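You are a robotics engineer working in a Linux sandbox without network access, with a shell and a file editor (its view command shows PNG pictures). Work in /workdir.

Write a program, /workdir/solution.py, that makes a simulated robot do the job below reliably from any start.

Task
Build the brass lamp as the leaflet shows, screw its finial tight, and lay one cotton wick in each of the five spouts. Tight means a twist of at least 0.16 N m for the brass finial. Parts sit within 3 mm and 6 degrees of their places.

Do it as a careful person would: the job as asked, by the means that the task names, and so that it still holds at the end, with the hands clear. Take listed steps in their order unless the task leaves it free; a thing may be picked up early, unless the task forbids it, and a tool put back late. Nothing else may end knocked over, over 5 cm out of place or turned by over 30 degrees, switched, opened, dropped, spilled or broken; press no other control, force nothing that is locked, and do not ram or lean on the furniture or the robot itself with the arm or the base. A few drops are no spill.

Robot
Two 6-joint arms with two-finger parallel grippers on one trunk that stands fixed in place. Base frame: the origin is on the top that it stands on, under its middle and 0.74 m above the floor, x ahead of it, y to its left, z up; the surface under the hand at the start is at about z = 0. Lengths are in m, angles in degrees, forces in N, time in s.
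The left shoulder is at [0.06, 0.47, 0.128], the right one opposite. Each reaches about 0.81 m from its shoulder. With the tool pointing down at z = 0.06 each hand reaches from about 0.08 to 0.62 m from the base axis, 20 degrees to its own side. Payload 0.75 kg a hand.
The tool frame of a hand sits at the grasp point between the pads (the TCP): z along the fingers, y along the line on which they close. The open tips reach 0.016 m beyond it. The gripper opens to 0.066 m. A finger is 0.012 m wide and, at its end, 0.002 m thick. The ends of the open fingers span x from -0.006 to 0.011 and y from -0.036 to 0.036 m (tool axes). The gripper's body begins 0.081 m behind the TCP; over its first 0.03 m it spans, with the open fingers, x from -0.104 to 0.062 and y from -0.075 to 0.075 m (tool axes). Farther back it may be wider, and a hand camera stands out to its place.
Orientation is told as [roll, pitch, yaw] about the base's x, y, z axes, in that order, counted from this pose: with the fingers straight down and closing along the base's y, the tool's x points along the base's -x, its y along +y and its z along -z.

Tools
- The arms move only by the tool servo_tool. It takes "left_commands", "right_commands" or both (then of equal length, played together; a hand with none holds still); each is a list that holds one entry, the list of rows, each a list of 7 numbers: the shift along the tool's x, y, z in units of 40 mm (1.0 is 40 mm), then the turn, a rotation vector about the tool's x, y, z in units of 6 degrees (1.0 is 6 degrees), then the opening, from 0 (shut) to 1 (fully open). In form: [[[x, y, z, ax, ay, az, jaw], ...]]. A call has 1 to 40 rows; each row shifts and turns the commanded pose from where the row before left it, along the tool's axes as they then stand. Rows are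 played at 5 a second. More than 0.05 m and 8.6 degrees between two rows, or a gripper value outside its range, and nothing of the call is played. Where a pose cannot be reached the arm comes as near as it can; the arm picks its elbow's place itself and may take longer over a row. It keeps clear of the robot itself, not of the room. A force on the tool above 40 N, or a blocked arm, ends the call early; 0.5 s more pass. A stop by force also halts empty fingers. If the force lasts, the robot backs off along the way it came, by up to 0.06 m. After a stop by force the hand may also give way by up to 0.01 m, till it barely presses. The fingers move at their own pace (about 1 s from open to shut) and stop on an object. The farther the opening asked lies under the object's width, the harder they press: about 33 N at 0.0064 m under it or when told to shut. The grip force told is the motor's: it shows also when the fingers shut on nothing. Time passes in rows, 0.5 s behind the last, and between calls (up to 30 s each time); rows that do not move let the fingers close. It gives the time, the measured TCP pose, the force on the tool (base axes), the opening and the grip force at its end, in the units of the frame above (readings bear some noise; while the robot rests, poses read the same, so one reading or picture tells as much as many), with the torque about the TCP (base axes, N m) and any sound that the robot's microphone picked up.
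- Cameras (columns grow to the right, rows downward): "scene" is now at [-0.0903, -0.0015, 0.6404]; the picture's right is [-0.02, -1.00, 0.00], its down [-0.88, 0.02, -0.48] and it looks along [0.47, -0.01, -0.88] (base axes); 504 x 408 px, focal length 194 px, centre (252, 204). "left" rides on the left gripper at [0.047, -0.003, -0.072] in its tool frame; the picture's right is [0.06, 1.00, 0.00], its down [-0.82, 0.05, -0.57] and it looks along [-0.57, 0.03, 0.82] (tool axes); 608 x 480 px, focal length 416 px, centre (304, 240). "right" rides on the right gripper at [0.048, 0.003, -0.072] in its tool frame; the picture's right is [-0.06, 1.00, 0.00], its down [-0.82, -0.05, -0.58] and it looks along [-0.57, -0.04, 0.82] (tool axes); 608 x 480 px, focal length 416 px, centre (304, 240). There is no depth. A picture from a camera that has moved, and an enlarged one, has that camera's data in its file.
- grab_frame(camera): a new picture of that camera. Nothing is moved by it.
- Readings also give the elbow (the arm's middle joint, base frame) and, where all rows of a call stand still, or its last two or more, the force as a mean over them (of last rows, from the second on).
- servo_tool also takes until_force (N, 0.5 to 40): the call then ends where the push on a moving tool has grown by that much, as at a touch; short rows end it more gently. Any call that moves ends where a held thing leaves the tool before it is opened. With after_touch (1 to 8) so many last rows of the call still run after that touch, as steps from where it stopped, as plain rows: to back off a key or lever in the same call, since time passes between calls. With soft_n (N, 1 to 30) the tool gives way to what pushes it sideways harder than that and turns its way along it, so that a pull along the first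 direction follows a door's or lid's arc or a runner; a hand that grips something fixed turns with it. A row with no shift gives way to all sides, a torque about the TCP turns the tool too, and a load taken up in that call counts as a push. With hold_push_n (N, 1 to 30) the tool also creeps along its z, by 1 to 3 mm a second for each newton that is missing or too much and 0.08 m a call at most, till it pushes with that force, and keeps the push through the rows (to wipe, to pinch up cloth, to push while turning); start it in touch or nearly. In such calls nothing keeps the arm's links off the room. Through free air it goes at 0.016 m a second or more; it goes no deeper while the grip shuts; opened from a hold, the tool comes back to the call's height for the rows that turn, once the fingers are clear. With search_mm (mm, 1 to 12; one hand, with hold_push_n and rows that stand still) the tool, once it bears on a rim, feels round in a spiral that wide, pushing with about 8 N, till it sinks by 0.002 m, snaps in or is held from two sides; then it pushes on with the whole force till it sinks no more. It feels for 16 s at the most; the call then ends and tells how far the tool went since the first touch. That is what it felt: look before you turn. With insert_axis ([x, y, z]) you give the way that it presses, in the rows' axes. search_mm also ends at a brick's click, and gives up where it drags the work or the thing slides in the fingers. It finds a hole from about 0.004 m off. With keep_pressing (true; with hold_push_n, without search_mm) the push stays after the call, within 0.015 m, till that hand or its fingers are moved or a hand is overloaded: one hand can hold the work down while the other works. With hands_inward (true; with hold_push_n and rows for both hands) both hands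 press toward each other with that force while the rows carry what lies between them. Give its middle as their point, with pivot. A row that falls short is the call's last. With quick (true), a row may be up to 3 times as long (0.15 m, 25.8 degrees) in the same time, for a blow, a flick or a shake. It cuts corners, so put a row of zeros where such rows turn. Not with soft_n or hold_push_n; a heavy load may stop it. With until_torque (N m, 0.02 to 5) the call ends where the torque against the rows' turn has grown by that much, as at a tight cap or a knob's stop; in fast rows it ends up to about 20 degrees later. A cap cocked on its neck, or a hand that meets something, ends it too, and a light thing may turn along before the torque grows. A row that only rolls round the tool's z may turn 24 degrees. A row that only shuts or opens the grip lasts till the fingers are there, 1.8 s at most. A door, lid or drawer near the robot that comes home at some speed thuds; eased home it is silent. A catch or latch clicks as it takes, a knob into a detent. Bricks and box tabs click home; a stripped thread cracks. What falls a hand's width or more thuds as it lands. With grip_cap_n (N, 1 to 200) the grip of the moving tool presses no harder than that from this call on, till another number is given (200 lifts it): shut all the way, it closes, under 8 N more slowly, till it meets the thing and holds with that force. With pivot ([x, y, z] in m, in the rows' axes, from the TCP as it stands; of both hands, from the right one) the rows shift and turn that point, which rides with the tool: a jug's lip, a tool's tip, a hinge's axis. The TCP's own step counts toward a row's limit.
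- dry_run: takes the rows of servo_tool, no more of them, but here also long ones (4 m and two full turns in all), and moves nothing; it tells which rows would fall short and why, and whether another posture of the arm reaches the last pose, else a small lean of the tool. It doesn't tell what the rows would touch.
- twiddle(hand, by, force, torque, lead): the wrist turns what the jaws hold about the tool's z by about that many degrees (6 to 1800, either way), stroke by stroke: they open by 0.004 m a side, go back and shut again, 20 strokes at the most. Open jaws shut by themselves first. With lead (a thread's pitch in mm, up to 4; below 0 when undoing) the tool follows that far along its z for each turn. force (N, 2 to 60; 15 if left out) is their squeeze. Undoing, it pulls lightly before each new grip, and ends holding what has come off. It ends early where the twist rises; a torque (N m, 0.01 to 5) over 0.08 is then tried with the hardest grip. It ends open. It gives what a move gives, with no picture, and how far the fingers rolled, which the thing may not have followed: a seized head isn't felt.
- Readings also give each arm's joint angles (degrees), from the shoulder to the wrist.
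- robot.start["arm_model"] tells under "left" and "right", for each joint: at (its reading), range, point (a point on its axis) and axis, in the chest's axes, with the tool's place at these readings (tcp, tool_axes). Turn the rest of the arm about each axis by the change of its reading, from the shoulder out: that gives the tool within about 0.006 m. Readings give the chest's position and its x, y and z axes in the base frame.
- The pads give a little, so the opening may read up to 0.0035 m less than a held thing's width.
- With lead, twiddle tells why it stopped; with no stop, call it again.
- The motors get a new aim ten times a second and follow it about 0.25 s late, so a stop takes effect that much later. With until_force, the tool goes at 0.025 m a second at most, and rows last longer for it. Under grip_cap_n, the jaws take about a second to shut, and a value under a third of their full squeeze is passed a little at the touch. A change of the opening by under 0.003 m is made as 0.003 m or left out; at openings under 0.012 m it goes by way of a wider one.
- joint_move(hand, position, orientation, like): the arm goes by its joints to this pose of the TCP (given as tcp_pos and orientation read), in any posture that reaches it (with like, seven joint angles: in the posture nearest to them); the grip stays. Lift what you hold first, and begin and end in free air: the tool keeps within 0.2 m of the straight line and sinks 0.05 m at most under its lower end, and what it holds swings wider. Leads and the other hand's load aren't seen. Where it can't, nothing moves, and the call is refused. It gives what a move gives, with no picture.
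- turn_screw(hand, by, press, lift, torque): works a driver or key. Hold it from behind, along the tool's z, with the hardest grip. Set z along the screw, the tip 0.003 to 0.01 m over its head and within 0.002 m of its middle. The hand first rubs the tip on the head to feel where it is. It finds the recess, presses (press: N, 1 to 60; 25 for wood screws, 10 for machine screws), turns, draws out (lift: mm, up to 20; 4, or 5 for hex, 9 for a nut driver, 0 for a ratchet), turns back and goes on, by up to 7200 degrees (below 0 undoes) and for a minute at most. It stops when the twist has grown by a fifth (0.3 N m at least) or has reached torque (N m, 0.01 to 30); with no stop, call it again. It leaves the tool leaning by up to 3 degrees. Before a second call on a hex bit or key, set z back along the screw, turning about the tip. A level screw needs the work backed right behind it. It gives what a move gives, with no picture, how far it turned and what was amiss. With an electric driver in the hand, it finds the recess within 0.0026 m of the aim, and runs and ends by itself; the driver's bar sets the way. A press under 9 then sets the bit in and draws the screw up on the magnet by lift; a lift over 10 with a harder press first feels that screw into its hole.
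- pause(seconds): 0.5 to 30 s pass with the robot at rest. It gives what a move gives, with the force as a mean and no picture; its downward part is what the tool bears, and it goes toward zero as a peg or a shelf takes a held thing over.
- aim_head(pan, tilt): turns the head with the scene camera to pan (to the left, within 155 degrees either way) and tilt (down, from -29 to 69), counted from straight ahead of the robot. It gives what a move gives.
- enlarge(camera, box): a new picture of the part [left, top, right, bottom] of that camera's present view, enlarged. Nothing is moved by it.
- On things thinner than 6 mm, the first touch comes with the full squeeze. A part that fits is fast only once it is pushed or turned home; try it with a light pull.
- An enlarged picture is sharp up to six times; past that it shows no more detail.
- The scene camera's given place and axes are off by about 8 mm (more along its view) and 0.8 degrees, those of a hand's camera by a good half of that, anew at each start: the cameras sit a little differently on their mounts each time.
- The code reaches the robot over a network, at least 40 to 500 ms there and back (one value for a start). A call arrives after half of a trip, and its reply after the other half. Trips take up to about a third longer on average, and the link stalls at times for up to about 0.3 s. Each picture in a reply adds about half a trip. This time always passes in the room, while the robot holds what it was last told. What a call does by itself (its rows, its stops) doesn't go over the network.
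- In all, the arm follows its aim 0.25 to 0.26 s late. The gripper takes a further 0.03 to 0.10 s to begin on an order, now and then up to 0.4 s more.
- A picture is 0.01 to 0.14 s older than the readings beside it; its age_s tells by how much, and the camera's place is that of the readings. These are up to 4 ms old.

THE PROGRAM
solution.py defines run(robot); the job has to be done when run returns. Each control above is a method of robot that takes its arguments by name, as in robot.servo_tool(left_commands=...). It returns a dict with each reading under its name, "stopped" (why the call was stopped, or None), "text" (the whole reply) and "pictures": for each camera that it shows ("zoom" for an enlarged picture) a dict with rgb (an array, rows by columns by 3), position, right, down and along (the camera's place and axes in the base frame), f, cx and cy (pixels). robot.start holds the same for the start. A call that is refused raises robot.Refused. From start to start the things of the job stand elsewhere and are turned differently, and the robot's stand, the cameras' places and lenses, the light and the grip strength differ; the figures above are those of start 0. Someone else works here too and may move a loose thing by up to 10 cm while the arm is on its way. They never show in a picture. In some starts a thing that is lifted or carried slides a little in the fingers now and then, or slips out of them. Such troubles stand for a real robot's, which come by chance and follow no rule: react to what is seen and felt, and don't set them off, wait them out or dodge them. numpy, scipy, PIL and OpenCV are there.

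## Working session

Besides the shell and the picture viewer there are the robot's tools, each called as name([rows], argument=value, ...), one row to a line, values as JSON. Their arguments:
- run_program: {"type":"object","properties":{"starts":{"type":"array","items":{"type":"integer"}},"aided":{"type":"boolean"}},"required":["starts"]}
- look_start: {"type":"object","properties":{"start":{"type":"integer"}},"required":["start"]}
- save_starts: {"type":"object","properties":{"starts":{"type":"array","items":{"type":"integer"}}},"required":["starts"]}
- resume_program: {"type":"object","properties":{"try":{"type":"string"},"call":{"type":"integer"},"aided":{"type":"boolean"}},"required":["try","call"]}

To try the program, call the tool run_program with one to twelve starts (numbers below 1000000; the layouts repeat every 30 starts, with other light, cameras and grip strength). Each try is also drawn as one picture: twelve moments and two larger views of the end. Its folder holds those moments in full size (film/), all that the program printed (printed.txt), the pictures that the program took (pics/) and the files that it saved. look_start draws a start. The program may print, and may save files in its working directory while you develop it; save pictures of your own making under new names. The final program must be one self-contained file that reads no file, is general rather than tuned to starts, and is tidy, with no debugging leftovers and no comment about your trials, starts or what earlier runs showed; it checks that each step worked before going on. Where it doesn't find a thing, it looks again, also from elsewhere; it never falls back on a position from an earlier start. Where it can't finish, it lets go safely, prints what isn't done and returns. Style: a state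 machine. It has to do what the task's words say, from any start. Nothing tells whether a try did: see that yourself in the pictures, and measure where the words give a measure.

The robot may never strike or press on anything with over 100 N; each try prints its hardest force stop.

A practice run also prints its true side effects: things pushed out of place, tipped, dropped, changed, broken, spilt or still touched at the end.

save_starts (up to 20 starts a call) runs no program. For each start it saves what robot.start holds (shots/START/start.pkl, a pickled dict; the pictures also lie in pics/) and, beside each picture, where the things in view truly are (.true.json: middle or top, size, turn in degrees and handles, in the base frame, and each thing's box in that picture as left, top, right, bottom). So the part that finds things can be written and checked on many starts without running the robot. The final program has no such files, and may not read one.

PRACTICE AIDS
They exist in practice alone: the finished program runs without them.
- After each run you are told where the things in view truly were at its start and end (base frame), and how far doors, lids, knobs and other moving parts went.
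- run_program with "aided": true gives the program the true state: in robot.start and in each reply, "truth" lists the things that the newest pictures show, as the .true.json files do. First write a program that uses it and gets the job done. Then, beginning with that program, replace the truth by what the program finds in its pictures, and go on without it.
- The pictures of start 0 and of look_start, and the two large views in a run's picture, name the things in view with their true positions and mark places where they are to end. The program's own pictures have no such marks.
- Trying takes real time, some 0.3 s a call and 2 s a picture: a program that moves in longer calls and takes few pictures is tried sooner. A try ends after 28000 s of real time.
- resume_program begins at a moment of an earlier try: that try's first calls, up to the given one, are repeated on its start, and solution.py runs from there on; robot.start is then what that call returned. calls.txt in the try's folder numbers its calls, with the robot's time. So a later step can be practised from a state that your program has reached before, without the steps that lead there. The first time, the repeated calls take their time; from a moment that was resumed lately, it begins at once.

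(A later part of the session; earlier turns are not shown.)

```bash
cd /workdir && cat runs/012_start0/printed.txt | cut -c12-170 | head -72
```

```text
 4.0 pre5 cmd [-65.     8.54  84.24  40.    80.   -98.  ] lag [ 0.14  2.28 -0.04 -0.36  0.11 -0.22] [ 0.2   2.16  0.06 -0.4   0.   -0.2 ]
 4.7 j5 cmd [-65.     8.54  84.24  40.    80.   -97.88] lag [ 0.14  2.25 -0.   -0.36  0.11 -0.35] [ 0.2   2.16  0.16 -0.4   0.   -0.32]
 5.5 j5 cmd [-65.     8.54  84.24  40.    80.   -97.76] lag [ 0.11  2.23  0.02 -0.16  0.09 -0.41] [ 0.2   2.16  0.16 -0.2   0.   -0.34]
 6.5 j5 cmd [-65.     8.54  84.24  40.    80.   -97.64] lag [ 0.1   2.16  0.13 -0.16  0.06 -0.56] [ 0.1   2.06  0.16 -0.2   0.   -0.46]
 7.3 j5 cmd [-65.     8.54  84.24  40.    80.   -97.52] lag [ 0.08  2.07  0.22 -0.21 -0.05 -0.3 ] [ 0.1   2.06  0.16 -0.2   0.   -0.28]
 8.1 j5 cmd [-65.     8.54  84.24  40.    80.   -97.4 ] lag [ 0.04  2.09  0.2  -0.12  0.03 -0.38] [ 0.1   2.06  0.16 -0.2   0.   -0.3 ]
 8.8 j5 cmd [-65.     8.54  84.24  40.    80.   -97.28] lag [ 0.05  2.07  0.21 -0.13  0.03 -0.49] [ 0.1   2.06  0.26 -0.2   0.   -0.42]
 9.6 j5 cmd [-65.     8.54  84.24  40.    80.   -97.16] lag [ 0.08  2.06  0.17 -0.21  0.06 -0.07] [ 0.1   2.06  0.26 -0.2   0.   -0.04]
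 10.4 j5 cmd [-65.     8.54  84.24  40.    80.   -97.04] lag [ 0.07  2.05  0.17 -0.22  0.08 -0.19] [ 0.1   1.96  0.26 -0.2   0.   -0.16]
 11.2 j5 cmd [-65.     8.54  84.24  40.    80.   -96.92] lag [ 0.04  1.97  0.26 -0.2  -0.   -0.34] [ 0.1   1.96  0.26 -0.2   0.   -0.28]
 11.9 j5 cmd [-65.     8.54  84.24  40.    80.   -96.8 ] lag [ 0.04  1.97  0.25 -0.18  0.03  0.02] [ 0.1   1.96  0.26 -0.2   0.    0.1 ]
 12.8 pre0 cmd [-63.5    8.54  84.24  40.    80.   -96.8 ] lag [-0.14  1.96  0.25 -0.28  0.01  0.04] [-0.1   1.96  0.26 -0.4   0.    0.2 ]
 13.6 j0 cmd [-63.47   8.54  84.24  40.    80.   -96.8 ] lag [-0.04  1.97  0.16 -0.39  0.04  0.12] [-0.03  1.96  0.26 -0.4   0.    0.2 ]
 14.3 j0 cmd [-63.44   8.54  84.24  40.    80.   -96.8 ] lag [-0.06  1.95  0.15 -0.4   0.06  0.14] [-0.06  1.96  0.16 -0.4   0.    0.2 ]
 15.1 j0 cmd [-63.41   8.54  84.24  40.    80.   -96.8 ] lag [-0.09  1.95  0.13 -0.4   0.08  0.16] [-0.09  1.86  0.16 -0.4   0.    0.2 ]
 15.9 j0 cmd [-63.38   8.54  84.24  40.    80.   -96.8 ] lag [-0.12  1.9   0.16 -0.38  0.05  0.09] [-0.12  1.86  0.16 -0.4   0.    0.2 ]
 16.7 j0 cmd [-63.35   8.54  84.24  40.    80.   -96.8 ] lag [-0.13  1.9   0.17 -0.38  0.03  0.1 ] [-0.05  1.86  0.26 -0.4   0.    0.2 ]
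 17.5 j0 cmd [-63.32   8.54  84.24  40.    80.   -96.8 ] lag [-0.08  1.87  0.21 -0.38  0.04  0.08] [-0.08  1.86  0.26 -0.4   0.    0.2 ]
 18.2 j0 cmd [-63.29   8.54  84.24  40.    80.   -96.8 ] lag [-0.09  1.84  0.23 -0.38  0.03  0.1 ] [-0.01  1.86  0.26 -0.4   0.    0.2 ]
 19.0 j0 cmd [-63.26   8.54  84.24  40.    80.   -96.8 ] lag [-0.1   1.83  0.22 -0.39  0.03  0.13] [-0.04  1.76  0.26 -0.4   0.    0.2 ]
 19.8 j0 cmd [-63.23   8.54  84.24  40.    80.   -96.8 ] lag [-0.11  1.86  0.18 -0.38  0.09  0.07] [-0.07  1.76  0.26 -0.4   0.    0.2 ]
 20.6 j0 cmd [-63.2    8.54  84.24  40.    80.   -96.8 ] lag [-0.11  1.78  0.28 -0.37 -0.05  0.08] [-0.1   1.76  0.26 -0.4   0.    0.2 ]
 21.4 pre2 cmd [-63.2    8.54  86.24  40.    80.   -96.8 ] lag [-0.09  1.74  0.05 -0.39 -0.07  0.11] [ 0.    1.76  0.06 -0.4  -0.1   0.2 ]
 22.2 j2 cmd [-63.2    8.54  86.29  40.    80.   -96.8 ] lag [-0.11  1.77  0.13 -0.29 -0.04  0.06] [ 0.    1.76  0.21 -0.4  -0.1   0.2 ]
 22.9 j2 cmd [-63.2    8.54  86.34  40.    80.   -96.8 ] lag [-0.11  1.76  0.1  -0.29 -0.05  0.06] [ 0.    1.66  0.16 -0.4  -0.1   0.2 ]
 23.7 j2 cmd [-63.2    8.54  86.39  40.    80.   -96.8 ] lag [-0.07  1.68  0.35 -0.28 -0.2   0.03] [ 0.    1.66  0.31 -0.3  -0.2   0.1 ]
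 24.5 j2 cmd [-63.2    8.54  86.44  40.    80.   -96.8 ] lag [-0.06  1.64  0.35 -0.28 -0.22  0.03] [ 0.    1.66  0.36 -0.3  -0.2   0.1 ]
 25.3 j2 cmd [-63.2    8.54  86.49  40.    80.   -96.8 ] lag [-0.05  1.62  0.3  -0.28 -0.22  0.04] [ 0.    1.66  0.31 -0.4  -0.2   0.1 ]
 26.1 j2 cmd [-63.2    8.54  86.54  40.    80.   -96.8 ] lag [-0.05  1.6   0.26 -0.29 -0.21  0.05] [ 0.    1.66  0.26 -0.4  -0.2   0.1 ]
 26.8 j2 cmd [-63.2    8.54  86.59  40.    80.   -96.8 ] lag [-0.04  1.58  0.23 -0.28 -0.22  0.06] [ 0.    1.66  0.21 -0.4  -0.2   0.1 ]
 27.6 j2 cmd [-63.2    8.54  86.64  40.    80.   -96.8 ] lag [-0.05  1.6   0.16 -0.29 -0.21  0.05] [ 0.    1.56  0.16 -0.4  -0.2   0.1 ]
 28.4 j2 cmd [-63.2    8.54  86.69  40.    80.   -96.8 ] lag [-0.05  1.63  0.12 -0.29 -0.14  0.03] [ 0.    1.56  0.21 -0.4  -0.2   0.1 ]
 29.2 j2 cmd [-63.2    8.54  86.74  40.    80.   -96.8 ] lag [-0.04  1.62  0.09 -0.29 -0.15  0.03] [ 0.    1.56  0.16 -0.4  -0.2   0.1 ]
 30.0 pre4 cmd [-63.2    8.54  86.74  40.    82.   -96.8 ] lag [-0.04  1.56  0.22 -0.19 -0.49 -0.  ] [ 0.    1.56  0.26 -0.3  -0.5   0.1 ]
 30.8 j4 cmd [-63.2    8.54  86.74  40.    82.08 -96.8 ] lag [-0.03  1.57  0.21 -0.2  -0.47  0.01] [ 0.    1.56  0.26 -0.3  -0.58  0.1 ]
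 31.6 j4 cmd [-63.2    8.54  86.74  40.    82.16 -96.8 ] lag [-0.02  1.52  0.28 -0.23 -0.28  0.01] [ 0.    1.56  0.26 -0.3  -0.26  0.1 ]
 32.3 j4 cmd [-63.2    8.54  86.74  40.    82.24 -96.8 ] lag [-0.02  1.49  0.3  -0.23 -0.35  0.01] [ 0.    1.46  0.26 -0.3  -0.34  0.1 ]
 33.1 j4 cmd [-63.2    8.54  86.74  40.    82.32 -96.8 ] lag [-0.02  1.48  0.32 -0.23 -0.44  0.01] [ 0.    1.46  0.26 -0.3  -0.42  0.1 ]
 33.9 j4 cmd [-63.2    8.54  86.74  40.    82.4  -96.8 ] lag [-0.01  1.5   0.29 -0.24 -0.45 -0.06] [ 0.    1.46  0.36 -0.3  -0.5   0.1 ]
 34.7 j4 cmd [-63.2    8.54  86.74  40.    82.48 -96.8 ] lag [-0.02  1.48  0.33 -0.23 -0.53 -0.07] [ 0.    1.46  0.36 -0.3  -0.58  0.1 ]
 35.5 j4 cmd [-63.2    8.54  86.74  40.    82.56 -96.8 ] lag [-0.03  1.55  0.23 -0.2  -0.07 -0.06] [ 0.    1.46  0.36 -0.3  -0.16 -0.  ]
 36.3 j4 cmd [-63.2    8.54  86.74  40.    82.64 -96.8 ] lag [-0.03  1.53  0.24 -0.2  -0.15 -0.05] [ 0.    1.46  0.36 -0.3  -0.24 -0.  ]
 37.0 j4 cmd [-63.2    8.54  86.74  40.    82.72 -96.8 ] lag [-0.03  1.53  0.22 -0.2  -0.22 -0.04] [ 0.    1.46  0.36 -0.3  -0.32 -0.  ]
 37.8 j4 cmd [-63.2    8.54  86.74  40.    82.8  -96.8 ] lag [-0.02  1.51  0.25 -0.2  -0.3  -0.04] [ 0.    1.46  0.36 -0.3  -0.3  -0.  ]
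 38.6 pre3 cmd [-63.2    8.54  86.74  42.    82.8  -96.8 ] lag [ 0.    1.45  0.28 -0.7  -0.19 -0.02] [ 0.    1.36  0.36 -0.7  -0.2  -0.  ]
 39.4 j3 cmd [-63.2    8.54  86.74  42.08  82.8  -96.8 ] lag [-0.    1.37  0.38 -0.57 -0.28 -0.05] [ 0.    1.36  0.36 -0.58 -0.2  -0.  ]
 40.2 j3 cmd [-63.2    8.54  86.74  42.16  82.8  -96.8 ] lag [-0.    1.37  0.38 -0.65 -0.28 -0.05] [ 0.    1.36  0.36 -0.66 -0.2  -0.  ]
 41.0 j3 cmd [-63.2    8.54  86.74  42.24  82.8  -96.8 ] lag [ 0.    1.35  0.41 -0.73 -0.29 -0.05] [ 0.    1.36  0.36 -0.74 -0.2  -0.  ]
 41.8 j3 cmd [-63.2    8.54  86.74  42.32  82.8  -96.8 ] lag [-0.    1.37  0.33 -0.41 -0.19 -0.04] [ 0.    1.36  0.36 -0.42 -0.2  -0.  ]
 42.5 j3 cmd [-63.2    8.54  86.74  42.4   82.8  -96.8 ] lag [ 0.    1.35  0.34 -0.49 -0.19 -0.03] [ 0.    1.36  0.36 -0.5  -0.2  -0.  ]
 43.3 j3 cmd [-63.2    8.54  86.74  42.48  82.8  -96.8 ] lag [ 0.    1.35  0.32 -0.57 -0.17 -0.01] [ 0.    1.36  0.36 -0.58 -0.2  -0.  ]
 44.1 j3 cmd [-63.2    8.54  86.74  42.56  82.8  -96.8 ] lag [ 0.01  1.37  0.27 -0.66 -0.09 -0.06] [ 0.    1.36  0.36 -0.66 -0.2  -0.  ]
 44.9 j3 cmd [-63.2    8.54  86.74  42.64  82.8  -96.8 ] lag [ 0.01  1.37  0.26 -0.74 -0.07 -0.05] [ 0.    1.36  0.36 -0.74 -0.2  -0.  ]
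 45.7 pre1 cmd [-63.2   11.54  86.74  42.64  82.8  -96.8 ] lag [-0.03  0.01  0.26 -0.41  0.   -0.  ] [ 0.   -0.04  0.36 -0.44 -0.1   0.1 ]
 46.5 j1 cmd [-63.2   11.58  86.74  42.64  82.8  -96.8 ] lag [-0.01  0.03  0.28 -0.41 -0.04  0.04] [ 0.    0.02  0.36 -0.44 -0.1   0.1 ]
 47.3 j1 cmd [-63.2   11.62  86.74  42.64  82.8  -96.8 ] lag [-0.01 -0.05  0.38 -0.4  -0.09 -0.01] [ 0.   -0.02  0.36 -0.44 -0.1   0.1 ]
 48.0 j1 cmd [-63.2   11.66  86.74  42.64  82.8  -96.8 ] lag [ 0.02  0.08  0.29 -0.41 -0.04  0.03] [ 0.    0.04  0.36 -0.44 -0.1   0.1 ]
 48.8 j1 cmd [-63.2   11.7   86.74  42.64  82.8  -96.8 ] lag [ 0.02  0.05  0.32 -0.41 -0.06  0.01] [ 0.   -0.    0.36 -0.44 -0.1   0.1 ]
 49.6 j1 cmd [-63.2   11.74  86.74  42.64  82.8  -96.8 ] lag [-0.02  0.02  0.37 -0.31 -0.07 -0.07] [ 0.   -0.04  0.36 -0.44 -0.1   0.1 ]
 50.4 j1 cmd [-63.2   11.78  86.74  42.64  82.8  -96.8 ] lag [-0.01  0.06  0.3  -0.32  0.02 -0.06] [ 0.    0.02  0.36 -0.44 -0.1   0.1 ]
 51.1 j1 cmd [-63.2   11.82  86.74  42.64  82.8  -96.8 ] lag [-0.04 -0.02  0.39 -0.31 -0.07 -0.05] [ 0.   -0.02  0.36 -0.44 -0.1   0.1 ]
 51.9 j1 cmd [-63.2   11.86  86.74  42.64  82.8  -96.8 ] lag [-0.04  0.04  0.35 -0.32 -0.01 -0.09] [ 0.   -0.06  0.36 -0.44 -0.1  -0.  ]
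 52.8 pre1 cmd [-63.2    7.86  86.74  42.64  82.8  -96.8 ] lag [ 0.03  2.38  0.4  -0.26 -0.12 -0.01] [ 0.1   2.34  0.36 -0.34 -0.1   0.1 ]
 53.6 j1 cmd [-63.2    7.82  86.74  42.64  82.8  -96.8 ] lag [-0.01  2.35  0.31 -0.26 -0.01 -0.01] [ 0.    2.28  0.36 -0.24 -0.1   0.1 ]
 54.3 j1 cmd [-63.2    7.78  86.74  42.64  82.8  -96.8 ] lag [ 0.    2.33  0.33 -0.26 -0.01 -0.04] [ 0.    2.32  0.36 -0.24 -0.1   0.1 ]
 55.1 j1 cmd [-63.2    7.74  86.74  42.64  82.8  -96.8 ] lag [ 0.01  2.34  0.3  -0.26  0.02 -0.  ] [ 0.    2.26  0.36 -0.24 -0.1   0.1 ]
 55.9 j1 cmd [-63.2    7.7   86.74  42.64  82.8  -96.8 ] lag [ 0.01  2.31  0.37 -0.25 -0.07  0.  ] [ 0.    2.3   0.36 -0.24  0.    0.1 ]
 56.7 j1 cmd [-63.2    7.66  86.74  42.64  82.8  -96.8 ] lag [ 0.    2.32  0.37 -0.25 -0.05  0.02] [ 0.    2.34  0.36 -0.24  0.    0.1 ]
 57.4 j1 cmd [-63.2    7.62  86.74  42.64  82.8  -96.8 ] lag [ 0.01  2.1   0.33 -0.24 -0.03 -0.01] [ 0.    2.08  0.36 -0.24  0.    0.1 ]
 58.2 j1 cmd [-63.2    7.58  86.74  42.64  82.8  -96.8 ] lag [ 0.01  2.12  0.34 -0.24 -0.03  0.01] [ 0.    2.12  0.36 -0.24  0.    0.1 ]
 59.0 j1 cmd [-63.2    7.54  86.74  42.64  82.8  -96.8 ] lag [ 0.01  2.16  0.31 -0.24 -0.    0.03] [ 0.    2.06  0.36 -0.24  0.    0.1 ]
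```

```bash
cd /workdir; ls; wc -l src/*.py dev/*.py; ls runs | tail -20
```

```text
dev
lay.py
lay.txt
pics
runs
shots
solution.py
src
start0
   145 src/a_base.py
   219 src/b_picture.py
   303 src/c_arm.py
   237 src/d_shapes.py
   155 src/e_world.py
   162 src/f_find.py
   208 src/g_plan.py
   372 src/h_job.py
     8 dev/build.py
    22 dev/ex1.py
    44 dev/ex2.py
    25 dev/ex3.py
    20 dev/ex4.py
    17 dev/ex5.py
    53 dev/ex_base.py
    45 dev/fing.py
    45 dev/fitk.py
    10 dev/fr.py
    24 dev/fr2.py
    11 dev/fr3.py
    49 dev/hooks.py
    38 dev/kin.py
    10 dev/load.py
    15 dev/mont.py
    73 dev/pnp.py
    27 dev/prof.py
    41 dev/rec.py
    15 dev/rect.py
    12 dev/t1.py
     8 dev/t10.py
    14 dev/t11.py
    18 dev/t12.py
    12 dev/t13.py
    28 dev/t14.py
    23 dev/t2.py
    13 dev/t3.py
     9 dev/t4.py
    19 dev/t5.py
    26 dev/t6.py
    21 dev/t7.py
    26 dev/t8.py
    26 dev/t9.py
  2648 total
002_start1
004_start0
005_start0
006_start0
007_start0
007_start11
007_start13
008_start11
009_start0
010_start0
010_start4
011_start0
012_start0
```

```bash
cd /workdir; cat src/a_base.py src/b_picture.py
```

```text
"""Builds the brass lamp: stem pieces, oil dish, sleeve, finial and five wicks.

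The work board defines the frame in which everything is planned. Each arm calibrates
itself against the board's edges and its own fingers, parts are located by fitting their
outlines to pictures, and a state machine (class Job) runs and checks the leaflet's steps.
Lengths are in metres and angles in radians unless a name says otherwise.
"""
import math
from dataclasses import dataclass

import cv2
import numpy as np
from scipy import ndimage
from scipy.optimize import least_squares

MM = 0.001
DEG = math.pi / 180
X, Y, UP = np.eye(3)


class Setback(Exception):
    """A step did not work out; the state machine looks again and retries."""


# ---------------------------------------------------------------------------- geometry

def norm(v):
    return np.linalg.norm(v, axis=-1)


def unit(v):
    v = np.asarray(v, float)
    return v / np.maximum(norm(v), 1e-12)[..., None]


def flat(v):
    return np.asarray(v, float) * [1, 1, 0]


def wrap(angle):
    return (angle + math.pi) % (2 * math.pi) - math.pi


def heading(angle):
    return np.stack([np.cos(angle), np.sin(angle), np.zeros_like(angle, float)], -1)


def angle_between(a, b):
    return np.arccos(np.clip(np.sum(unit(a) * unit(b), -1), -1, 1))


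def rotation(vector):
    """Rotation matrices for rotation vectors."""
    vector = np.asarray(vector, float)
    angle = norm(vector)[..., None, None]
    k = np.cross(np.eye(3), unit(vector)[..., None, :])
    return np.eye(3) + np.sin(angle) * k + (1 - np.cos(angle)) * k @ k


def turn(axis, angle):
    return rotation(np.multiply.outer(angle, axis))


def rotation_vector(R):
    """Inverse of rotation(), for angles short of a half turn."""
    skew = np.stack([R[..., 2, 1] - R[..., 1, 2], R[..., 0, 2] - R[..., 2, 0],
                     R[..., 1, 0] - R[..., 0, 1]], -1) / 2
    cosine = (np.trace(R, axis1=-2, axis2=-1) - 1) / 2
    return unit(skew) * np.arctan2(norm(skew), cosine)[..., None]


def swing(a, b):
    """The shortest rotation that takes direction a to direction b."""
    axis = np.cross(a, b)
    if norm(axis) < 1e-9:
        axis = np.cross(a, X if abs(a[0]) < 0.9 else Y)
    return rotation(unit(axis) * angle_between(a, b))


@dataclass
class Pose:
    """A position and an orientation, or stacks of them."""
    p: np.ndarray
    R: np.ndarray

    def __matmul__(self, other):
        return Pose(self.p + (self.R @ other.p[..., None])[..., 0], self.R @ other.R)

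    def __getitem__(self, index):
        return Pose(self.p[index], self.R[index])

    @property
    def axis(self):
        return self.R[..., 2]

    def inverse(self):
        back = np.swapaxes(self.R, -1, -2)
        return Pose(-(back @ self.p[..., None])[..., 0], back)

    def apply(self, points):
        return points @ np.swapaxes(self.R, -1, -2) + self.p[..., None, :]

    def at(self, point):
        return self.p + self.R @ np.asarray(point, float)

    def shifted(self, shift):
        return Pose(self.p + shift, self.R)

    def nudged(self, twist):
        """Shifted by twist[:3] and turned about its own origin by twist[3:]."""
        return Pose(self.p + twist[:3], rotation(twist[3:]) @ self.R)

    def minus(self, other):
        """The twist that nudges other onto this pose."""
        spin = rotation_vector(self.R @ np.swapaxes(other.R, -1, -2))
        return np.concatenate([self.p - other.p, spin], -1)

    def flattened(self):
        """As a plain list of poses, whatever the shape of the stack."""
        shape = np.broadcast_shapes(self.p.shape[:-1], self.R.shape[:-2])
        return Pose(np.broadcast_to(self.p, shape + (3,)).reshape(-1, 3),
                    np.broadcast_to(self.R, shape + (3, 3)).reshape(-1, 3, 3))

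    @staticmethod
    def stack(poses):
        return Pose(np.array([pose.p for pose in poses]), np.array([pose.R for pose in poses]))

    @staticmethod
    def upright(point, yaw=0.0):
        return Pose(point + np.zeros(np.shape(yaw) + (3,)), turn(UP, yaw))

    @staticmethod
    def along(point, axis):
        return Pose(np.asarray(point, float), swing(UP, unit(axis)))


ORIGIN = Pose(np.zeros(3), np.eye(3))
FINGERS_DOWN = np.diag([-1.0, 1.0, -1.0])


def tool_axes(yaw, tilt=0.0):
    """Fingers down, then swung by tilt to point toward the heading yaw."""
    return turn(UP, yaw) @ turn(Y, -np.asarray(tilt)) @ FINGERS_DOWN


# ---------------------------------------------------------------------------- pictures

def ramp(value, low, high):
    return np.clip((value - low) / (high - low), 0, 1)


def redness(rgb):
    return np.log((rgb[..., 0] + 6) / (rgb[..., 1] + 6))


def yellowness(rgb):
    return np.log((rgb[..., 1] + 6) / (rgb[..., 2] + 6))


def is_brass(rgb):
    return ramp(yellowness(rgb), 0.3, 0.5)


def is_board(rgb):
    return ramp(redness(rgb), 0.26, 0.38) * ramp(yellowness(rgb), 0.45, 0.33)


def is_pale(rgb):
    return (ramp(rgb[..., 1], 45, 70) * ramp(redness(rgb), 0.3, 0.2)
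            * ramp(yellowness(rgb), 0.5, 0.38))


def board_edge(inner, outer):
    return is_board(inner) * is_pale(outer)


def finger_edge(inner, outer):
    inner, outer = inner.max(-1), outer.max(-1)
    return ramp(inner, 75, 55) * ramp(outer - inner, 15, 35)


def brass_edge(inner, outer):
    return (0.1 + 0.9 * is_brass(inner)) * (1 - 0.85 * is_brass(outer))


def hole_edge(inner, outer):
    return ramp(outer[..., 1] / (inner[..., 1] + 4), 1.2, 1.8) * ramp(yellowness(outer), 0.1, 0.3)


class Picture:
    """An image with its lens data and the camera's pose (axes: right, down, along)."""

    def __init__(self, data):
        self.rgb = cv2.GaussianBlur(np.asarray(data["rgb"], np.float32), (0, 0), 0.7)
        self.size = np.array(self.rgb.shape[1::-1])
        self.f = data["f"]
        self.centre = np.array([data["cx"], data["cy"]]) - 0.5
        u, _, v = np.linalg.svd(np.column_stack([data["right"], data["down"], data["along"]]))
        self.told = Pose(np.array(data["position"], float), u @ v)
        self.pose = self.told

    def local(self, points):
        return (points - self.pose.p) @ self.pose.R

    def project(self, points):
        c = self.local(points)
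        return self.centre + self.f * c[..., :2] / np.maximum(c[..., 2:], 1e-3)

    def ray(self, pixels):
        xy = (np.asarray(pixels, float) - self.centre) / self.f
        return unit(np.concatenate([xy, np.ones_like(xy[..., :1])], -1)) @ self.pose.R.T

    def on_level(self, pixels, z):
        """Where the rays through these pixels meet the height z."""
        ray = self.ray(pixels)
        return self.pose.p + ray * (z - self.pose.p[2]) / np.minimum(ray[..., 2:], -1e-3)

    def shows(self, points, margin=3):
        pixels = self.project(points)
        return np.all((pixels > margin) & (pixels < self.size - 1 - margin), -1)

    def scale(self, point):
        """Pixels per metre at that point."""
        return self.f / max(self.local(point)[2], 0.01)

    def sample(self, pixels):
        grid = np.asarray(pixels, np.float32)
        grid = grid.reshape(len(grid), -1, 2)
        colours = cv2.remap(self.rgb, grid[..., 0], grid[..., 1], cv2.INTER_LINEAR,
                            borderMode=cv2.BORDER_REPLICATE)
        return colours.reshape(np.shape(pixels)[:-1] + (3,))

    def across(self, points, normals):
        """Image directions across an outline, and pixels gained that way per metre moved."""
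        c = self.local(points)
        direction = unit((normals @ self.pose.R)[:, :2])
        lean = -np.sum(direction * c[:, :2], -1, keepdims=True) / c[:, 2:]
        return direction, self.f / c[:, 2:] * np.hstack([direction, lean]) @ self.pose.R.T

    def edges(self, points, normals, judge, reach):
        """Offsets (pixels, outward) of the best colour step near each outline point."""
        steps = np.arange(-math.ceil(reach) - 3, math.ceil(reach) + 3.1, 0.5)
        direction, _ = self.across(points, normals)
        pixels = self.project(points)[:, None] + direction[:, None] * steps[:, None]
        strip = self.sample(pixels)
        logs = np.log(strip + 12)
        score = (np.minimum(norm(logs[:, 8:-4] - logs[:, 4:-8]), 1.5)
                 * judge(strip[:, 1:-11], strip[:, 11:-1])
                 * np.all((pixels[:, 6:-6] > 3) & (pixels[:, 6:-6] < self.size - 4), -1))
        best = np.argmax(score * (1 - 0.4 * (steps[6:-6] / (reach + 1)) ** 2), 1)
        rows = np.arange(len(points))[:, None]
        window = best[:, None] + np.arange(1, 12)
        colours = strip[rows, window]
        slope = np.sum(np.diff(colours, axis=1) * unit(colours[:, 8] - colours[:, 2])[:, None], -1)
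        slope = np.maximum(slope - 0.35 * slope.max(1, keepdims=True), 1e-6)
        offset = np.sum(slope * (steps[window[:, :-1]] + 0.25), 1) / slope.sum(1)
        return offset, ramp(score[rows[:, 0], best], 0.06, 0.25)


def sight_normals(eye, points, tangents, outward):
    """Outward normals of the planes through the eye and each piece of an edge."""
    normals = unit(np.cross(points - eye, tangents))
    return normals * np.sign(np.sum(normals * outward, -1, keepdims=True) + 1e-12)


@dataclass
class Fit:
    """A fitted pose, with the information that the pictures gave and how well they agree."""
    pose: Pose
    information: np.ndarray
    pull: np.ndarray
    support: float
    count: int


def fit_outline(outline, pictures, pose, prior, reaches, anchor=None, trust=40):
    """Moves a model until its outline lies on the pictures' edges.

    outline(picture, pose) yields (points, normals, judge) groups. prior is a 6x6
    information matrix that ties the pose to anchor. reaches are the search widths, in
    pixels, of the successive rounds. A group counts as at most trust independent points.
    """
    anchor = anchor or pose
    for reach in reaches:
        slopes, offsets, weights, found = [np.zeros((0, 6))], [[]], [[]], [[]]
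        for picture in pictures:
            for points, normals, judge in outline(picture, pose):
                seen = picture.shows(points)
                if seen.any():
                    points, normals = points[seen], normals[seen]
                    offset, strength = picture.edges(points, normals, judge, reach)
                    gain = picture.across(points, normals)[1]
                    slopes.append(np.hstack([gain, np.cross(points - pose.p, gain)]))
                    offsets.append(offset)
                    weights.append(strength * min(1, trust / len(points)) / 0.7 ** 2)
                    found.append(strength)
        slopes, offsets, weights, found = map(np.concatenate, (slopes, offsets, weights, found))
        drift, step = anchor.minus(pose), np.zeros(6)
        for width in np.geomspace(reach, max(0.8, reach / 5), 5):
            agreed = weights / (1 + ((offsets - slopes @ step) / width) ** 2) ** 2
            information = slopes.T @ (agreed[:, None] * slopes)
            step = np.linalg.solve(information + prior,
                                   slopes.T @ (agreed * offsets) + prior @ drift)
        pose = pose.nudged(step)
    misses = offsets - slopes @ step
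    close = found * ramp(np.abs(misses), 2.2, 1.0)
    return Fit(pose, information, slopes.T @ (agreed * misses),
               float(close.sum() / max(len(close), 1)), len(close))


def spread(shift, tilt):
    """A prior with these standard deviations of position and orientation."""
    return np.diag(np.concatenate([np.ones(3) / shift, np.ones(3) / tilt]) ** 2)


# ---------------------------------------------------------------------------- the board

BOARD_HALF = np.array([0.14, 0.29])
BOARD_TOP, BOARD_ROUNDING, RAIL_TOP = 0.012, 0.0035, 0.02


def board_outline(picture, board):
    eye = board.inverse().at(picture.pose.p)
    for side in (X, -X, Y, -Y):
        along = np.cross(UP, side)
        depth, length = abs(side[:2] @ BOARD_HALF), abs(along[:2] @ BOARD_HALF)
        height = BOARD_ROUNDING if eye @ side > depth else BOARD_TOP - BOARD_ROUNDING
        points = (side * (depth - BOARD_ROUNDING) + UP * height
                  + np.outer(np.arange(-length + 0.01, length - 0.005, 0.006), along))
        normals = sight_normals(eye, points, along, side)
        yield board.apply(points + BOARD_ROUNDING * normals), normals @ board.R.T, board_edge


def find_board(picture):
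    """The board's pose from the largest red area, or None."""
    red = ndimage.binary_opening(is_board(picture.rgb) > 0.5)
    rows, columns = np.nonzero(red)
    points = picture.on_level(np.column_stack([columns, rows]), BOARD_TOP)
    red[rows, columns] = norm(points - [0.3, 0, 0]) < 0.55
    labels, count = ndimage.label(red)
    if count == 0:
        return None
    rows, columns = np.nonzero(labels == np.argmax(np.bincount(labels.ravel())[1:]) + 1)
    points = picture.on_level(np.column_stack([columns, rows]), BOARD_TOP)[:, :2]
    middle, sides, angle = cv2.minAreaRect(points.astype(np.float32))
    if np.abs(np.sort(sides) - 2 * BOARD_HALF).max() > 0.06:
        return None
    angle = angle * DEG + (math.pi / 2 if sides[0] > sides[1] else 0)
    return Pose.upright([*middle, 0], wrap(2 * angle) / 2)


def sight_board(picture, board, doubt, reaches):
    """Fits the board in a picture; doubt is that of the camera's place and direction."""
    about_camera = Pose(picture.pose.p, np.eye(3))
    offset = about_camera.inverse() @ board
    return fit_outline(lambda picture, pose: board_outline(picture, pose @ offset), [picture],
                       about_camera, spread(*doubt), reaches, trust=12)


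def corrected_camera(picture, fit):
    """The camera pose at which the fitted model would be where it truly is."""
    return Pose(picture.pose.p, np.eye(3)) @ fit.pose.inverse() @ picture.pose
```

```bash
cd /workdir; cat src/c_arm.py
```

```text
# ---------------------------------------------------------------------------- the arms

FULL_OPENING = 0.066
FINGERTIP = np.array([3.1, 0, 16]) * MM
# Corners of a finger as the hand camera sees it, in tool axes with y from the pad outward.
FINGER = np.array([[15.9, 17.6, -20], [8.4, 0.9, 17.3], [7.5, 0.1, 15.9], [-1.3, 0.1, 16],
                   [-13.7, 3.5, -20]]) * MM


class Linkage:
    """An arm's nominal kinematics. Joints: waist, shoulder, elbow, forearm, wrist, hand."""

    def __init__(self, model, chest):
        joints = [0, 1, 3, 4, 5, 6]
        at = np.radians(model["at"])[joints]
        points = np.array(model["point"])[joints] + chest
        axes = np.array(model["axis"])[joints]
        self.shoulder, elbow, wrist = points[1], points[2], points[4]
        self.lengths = norm(np.diff([self.shoulder, elbow, wrist, model["tcp"] + chest], axis=0))
        self.signs = np.sign([axes[0] @ UP, 1, 1, axes[3] @ (wrist - elbow), 1,
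                              axes[5] @ model["tool_axes"][2]])
        upper = elbow - self.shoulder
        self.crank = math.atan2(upper @ heading(at[0] * self.signs[0]), upper[2]) - at[1]
        self.limits = np.sort(np.radians(model["range"])[joints] * self.signs[:, None], 1)

    def chain(self, q):
        """The elbow, the wrist, the tool's pose and the forearm's and wrist's axes."""
        waist = turn(UP, q[..., 0])
        elbow = self.shoulder + self.lengths[0] * (waist @ turn(Y, q[..., 1] + self.crank))[..., 2]
        forearm = waist @ turn(Y, q[..., 1] + q[..., 2]) @ turn(UP, q[..., 3])
        wrist = elbow + self.lengths[1] * forearm[..., 2]
        R = forearm @ turn(Y, q[..., 4]) @ turn(UP, q[..., 5])
        return elbow, wrist, Pose(wrist + self.lengths[2] * R[..., 2], R), forearm

    def forward(self, q):
        return self.chain(q)[2]

    def inverse(self, pose):
        """Joint angles with the elbow up; not a number where the pose is out of reach."""
        a, b, c = self.lengths
        reach = pose.p - c * pose.axis - self.shoulder
        waist = np.arctan2(reach[..., 1], reach[..., 0])
        span = norm(reach)
        lean = np.arctan2(norm(reach[..., :2]), reach[..., 2])
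        with np.errstate(invalid="ignore"):
            upper = lean - np.arccos((a * a + span * span - b * b) / (2 * a * span))
            fore = lean + np.arccos((b * b + span * span - a * a) / (2 * b * span))
        R = turn(Y, -fore) @ turn(UP, -waist) @ pose.R
        shoulder = upper - self.crank
        return np.stack([waist, shoulder, fore - shoulder, np.arctan2(R[..., 1, 2], R[..., 0, 2]),
                         np.arccos(np.clip(R[..., 2, 2], -1, 1)),
                         np.arctan2(R[..., 2, 1], -R[..., 2, 0])], -1)

    def allows(self, q, margin=1 * DEG):
        """Within the joints' ranges, and clear of folding up and of a straight wrist."""
        inside = np.all((q > self.limits[:, 0] + margin) & (q < self.limits[:, 1] - margin), -1)
        return inside & (q[..., 2] < 159 * DEG - margin) & (q[..., 4] > 7 * DEG + margin)

    def weight_torques(self, q, load):
        """The torque of the links' weight and a load (kg) about each joint."""
        elbow, wrist, tool, forearm = self.chain(q)
        lumps = ((elbow, 0.8), (wrist, 0.95), (tool.p, 0.33 + load))
        side = heading(q[..., 0] + math.pi / 2)
        joints = ((self.shoulder, side), (elbow, side), (wrist, forearm[..., 2]),
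                  (wrist, forearm[..., 1]))
        torques = np.zeros(np.shape(q))
        for joint, (point, axis) in enumerate(joints, 1):
            for place, mass in lumps:
                if joint == 1 or place is not elbow:
                    torques[..., joint] += np.sum(np.cross(place - point, -9.8 * mass * UP) * axis, -1)
        return torques


class Calibration:
    """Joint offsets and the true places of an arm's base and camera, from sightings."""
    DOUBT = np.concatenate([np.array([1.0, 0.5, 0.5, 2.5, 2.0, 1.2]) * DEG,
                            [0.012, 0.012, 0.0015], np.array([0.35, 0.35, 1.0]) * DEG,
                            [0.005, 0.004, 0.005], np.array([0.5, 0.5, 0.7]) * DEG])

    def __init__(self, linkage, mount):
        self.linkage, self.told_mount = linkage, mount
        self.sightings, self.finger_sightings = [], []
        self.set(np.zeros(18))

    def set(self, values):
        self.values, self.offsets = values, values[:6]
        pivot = Pose(self.linkage.shoulder, np.eye(3))
        self.base = pivot.nudged(values[6:12]) @ pivot.inverse()
        self.mount = self.told_mount.nudged(values[12:])

    def tool(self, q):
        return self.base @ self.linkage.forward(q + self.offsets)

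    def joints(self, pose):
        return self.linkage.inverse(self.base.inverse() @ pose) - self.offsets

    def camera(self, q):
        return self.tool(q) @ self.mount

    @staticmethod
    def sighting(picture, fit):
        """The camera pose that a fit found, and weights for departures from it."""
        values, vectors = np.linalg.eigh(fit.information + np.eye(6))
        root = np.sqrt(np.maximum(values, 1))
        pose = corrected_camera(picture, fit)
        return pose.p, pose.R, root[:, None] * vectors.T, vectors.T @ fit.pull / root

    def add_board(self, q, picture, fit):
        self.sightings.append((q, *self.sighting(picture, fit)))

    def add_fingers(self, picture, fit):
        self.finger_sightings.append(self.sighting(picture, fit))

    def solve(self):
        """Refits the values; returns each board sighting's misfit in standard deviations."""
        boards = [np.array(column) for column in zip(*self.sightings)]
        fingers = [np.array(column) for column in zip(*self.finger_sightings)]

        def misfit(camera, p, R, weights, pull):
            return (weights @ camera.minus(Pose(p, R))[..., None])[..., 0] + pull

        def residuals(scaled):
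            self.set(scaled * self.DOUBT)
            parts = [scaled]
            if fingers:
                parts.append(misfit(self.mount, *fingers).ravel() / math.sqrt(len(fingers[0])))
            if boards:
                parts.append(misfit(self.camera(boards[0]), *boards[1:]).ravel())
            return np.concatenate(parts)

        result = least_squares(residuals, self.values / self.DOUBT, loss="soft_l1", f_scale=2,
                               max_nfev=25, ftol=1e-4)
        self.set(result.x * self.DOUBT)
        return norm(misfit(self.camera(boards[0]), *boards[1:])) if boards else np.zeros(0)


def finger_outline(picture, tool, width):
    eye = tool.inverse().at(picture.pose.p)
    for side in (-1, 1):
        corners = (FINGER + [0, width / 2, 0]) * [1, side, 1]
        for a, b, outward in ((0, 1, X + side * Y), (2, 3, UP - side * Y), (3, 4, -X - side * Y)):
            along = corners[b] - corners[a]
            points = corners[a] + np.outer(np.linspace(0.12, 0.88, 6 if a == 2 else 14), along)
            yield tool.apply(points), sight_normals(eye, points, along, outward) @ tool.R.T, finger_edge


class Arm:
    """One arm, driven joint by joint so that sag and friction can be allowed for.

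    A joint rests anywhere in a band about its command. The band's two ends are predicted
    from the weight on the joint and corrected by where the joint is found to stop.
    """
    SAG = np.array([0, 0.24, 0.2, 0, 0, 0]) * DEG
    DRAG = np.array([0, 0.22, 0.2, 0, 0, 0]) * DEG
    STICK = np.array([0.15, 0.2, 0.15, 0.05, 0.3, 0.1]) * DEG

    def __init__(self, robot, name):
        self.robot, self.name = robot, name
        start = robot.start
        self.linkage = Linkage(start["arm_model"][name], np.array(start["chest position"]))
        self.side = np.sign(self.linkage.shoulder[1])
        self.held, self.learnt = None, np.zeros((2, 6))
        self.calibrated = self.parking = False
        self.read(start)
        self.jaw = self.width
        self.lose_track()
        self.calibration = Calibration(
            self.linkage, self.told.inverse() @ Picture(start["pictures"][name]).told)

    def read(self, reply):
        roll, pitch, yaw = np.radians(reply[self.name + "_orientation"])
        self.told = Pose(np.array(reply[self.name + "_tcp_pos"], float),
                         turn(UP, yaw) @ turn(Y, pitch) @ turn(X, roll) @ FINGERS_DOWN)
        self.q = self.linkage.inverse(self.told)
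        self.width = reply[self.name + "_width"]
        self.reply = reply

    @property
    def pose(self):
        return self.calibration.tool(self.q)

    def joints(self, pose):
        return self.calibration.joints(pose)

    def band(self, q):
        """Joint angle minus command for a joint that last moved up, and down."""
        torque = self.linkage.weight_torques(q, self.held.shape.mass if self.held else 0.0)
        friction = self.STICK + self.DRAG * np.abs(torque)
        return (self.SAG * torque - friction + self.learnt[0],
                self.SAG * torque + friction + self.learnt[1])

    def lose_track(self):
        """Guesses the command after a call that has changed it in its own way."""
        self.command, self.tracked = self.q - np.mean(self.band(self.q), 0), False

    def jump(self, q):
        """Goes there by joint_move, after which the command is known exactly."""
        self.command = q - np.mean(self.band(q), 0)
        goal = self.linkage.forward(self.command)
        R = goal.R @ FINGERS_DOWN
        angles = math.atan2(R[2, 1], R[2, 2]), -math.asin(R[2, 0]), math.atan2(R[1, 0], R[0, 0])
        self.read(self.robot.joint_move(
            hand=self.name, position=goal.p.tolist(), orientation=np.degrees(angles).tolist(),
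            like=np.degrees(np.insert(q * self.linkage.signs, 2, 0)).tolist()))
        self.tracked = True

    def commands_for(self, path, take_up=1.0):
        """Joint commands that lead the joints from where they are along this path."""
        low, high = self.band(path)
        lag, before, commands = self.q - self.command, self.q, []
        for q, up, down in zip(path, low, high):
            moving = ramp(np.abs(q - before), 0.01 * DEG, 0.04 * DEG)
            lag = lag + take_up * moving * (np.where(q > before, up, down) - lag)
            commands.append(q - lag)
            before = q
        return np.array(commands)

    def rows_for(self, commands):
        """servo_tool rows for these commands, and the command after each row."""
        commands = np.vstack([self.command, commands])
        while True:
            poses = self.linkage.forward(commands)
            steps = poses[:-1].inverse() @ poses[1:]
            spins = rotation_vector(steps.R)
            long = np.nonzero((norm(steps.p) > 0.049) | (norm(spins) > 8.5 * DEG))[0]
            if len(long) == 0:
                break
            commands = np.insert(commands, long + 1, (commands[long] + commands[long + 1]) / 2, 0)
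        jaw = np.full((len(spins), 1), np.clip(self.jaw / FULL_OPENING, 0, 1))
        return np.hstack([steps.p / 0.04, spins / (6 * DEG), jaw]), commands[1:]

    def learn(self, before, path):
        """Notes where in the band the joints that were last told to move have come to rest."""
        steps = np.diff(np.vstack([before, path]), axis=0)
        clear = np.abs(steps) > 0.04 * DEG
        last = len(steps) - 1 - np.argmax(clear[::-1], 0)
        way = np.sign(steps[last, np.arange(6)]) * clear.any(0)
        moved = np.abs(self.q - before) > 0.1 * DEG
        for end, edge in enumerate(self.band(self.q)):
            miss = np.clip(self.q - self.command - edge, -1.5 * DEG, 1.5 * DEG)
            self.learnt[end] += 0.7 * miss * ((way == 1 - 2 * end) & (moved | (miss * way < 0)))

    def timed(self, waypoints, speed=0.04):
        """One set of joint angles per row along the waypoints, easing in and out."""
        corners = np.vstack([self.q, waypoints])
        shares = np.linspace(0, 1, 9)[1:, None, None]
        dense = corners[:-1] + shares * np.diff(corners, axis=0)
        dense = np.vstack([self.q, dense.swapaxes(0, 1).reshape(-1, 6)])
        poses = self.linkage.forward(dense)
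        steps = poses[1:].minus(poses[:-1])
        rows = np.maximum(norm(steps[:, :3]) / speed, norm(steps[:, 3:]) / (7 * DEG))
        rows = np.maximum(rows, np.abs(np.diff(dense, axis=0)).max(1) / (10 * DEG))
        done = np.concatenate([[0], np.cumsum(rows + 1e-9)])
        count = math.ceil(done[-1] + (1.2 if speed * done[-1] > 0.012 else 0))
        pace = np.minimum(np.minimum(np.arange(count) + 0.7, count - np.arange(count) - 0.55), 1.4)
        marks = np.cumsum(pace) / pace.sum() * done[-1]
        return np.column_stack([np.interp(marks, done, column) for column in dense.T])

    def send(self, rows, **options):
        reply = self.robot.servo_tool(**{self.name + "_commands": [np.asarray(rows).tolist()]}, **options)
        self.read(reply)
        if reply["stopped"]:
            self.lose_track()
            raise Setback(f"the {self.name} arm was stopped: {reply['stopped']}")

    def follow(self, path, still=0, learning=True):
        """Plays one set of joint angles per row, then some rows that stand still."""
        before, commands = self.q, self.commands_for(path)
        rows, commands = self.rows_for(np.vstack([commands] + [commands[-1]] * still))
        for first in range(0, len(rows), 40):
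            self.send(rows[first:first + 40])
        self.command = commands[-1]
        keep(kind="move", arm=self.name, before=before, path=path, q=self.q, command=self.command, learnt=self.learnt.copy(), held=self.held and self.held.shape.name, still=still, learning=learning, force=self.reply[self.name + "_contact_force"])  # dev
        if learning:
            self.learn(before, path)

    def line(self, goal, start=None):
        """Joint angles along a straight line of the tool."""
        start = start or self.pose
        twist = goal.minus(start)
        count = 1 + int(max(norm(twist[:3]) / 0.008, norm(twist[3:]) / (4 * DEG)))
        twists = np.outer(np.arange(1, count + 1) / count, twist)
        path = self.joints(Pose(start.p + twists[:, :3], rotation(twists[:, 3:]) @ start.R))
        if not self.linkage.allows(path).all() or np.abs(np.diff(path, axis=0)).max(initial=0) > 1:
            raise Setback(f"the {self.name} arm can't go straight there")
        return path

    def glide(self, goal, speed=0.012, still=0, learning=True):
        """Moves the tool straight to the goal; speed is the distance per row."""
        self.follow(self.timed(self.line(goal), speed), still, learning)

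    def settle(self, goal, tolerance=0.5 * MM, point=FINGERTIP, speed=0.008):
        """Glides there and corrects until the given point of the tool is that close."""
        for _ in range(5):
            self.glide(goal, speed, still=2)
            if norm(self.pose.at(point) - goal.at(point)) < tolerance:
                break

    def set_jaw(self, width, rows=1, **options):
        self.jaw = width
        self.send([[0.0] * 6 + [float(np.clip(width / FULL_OPENING, 0, 1))]] * rows, **options)
```

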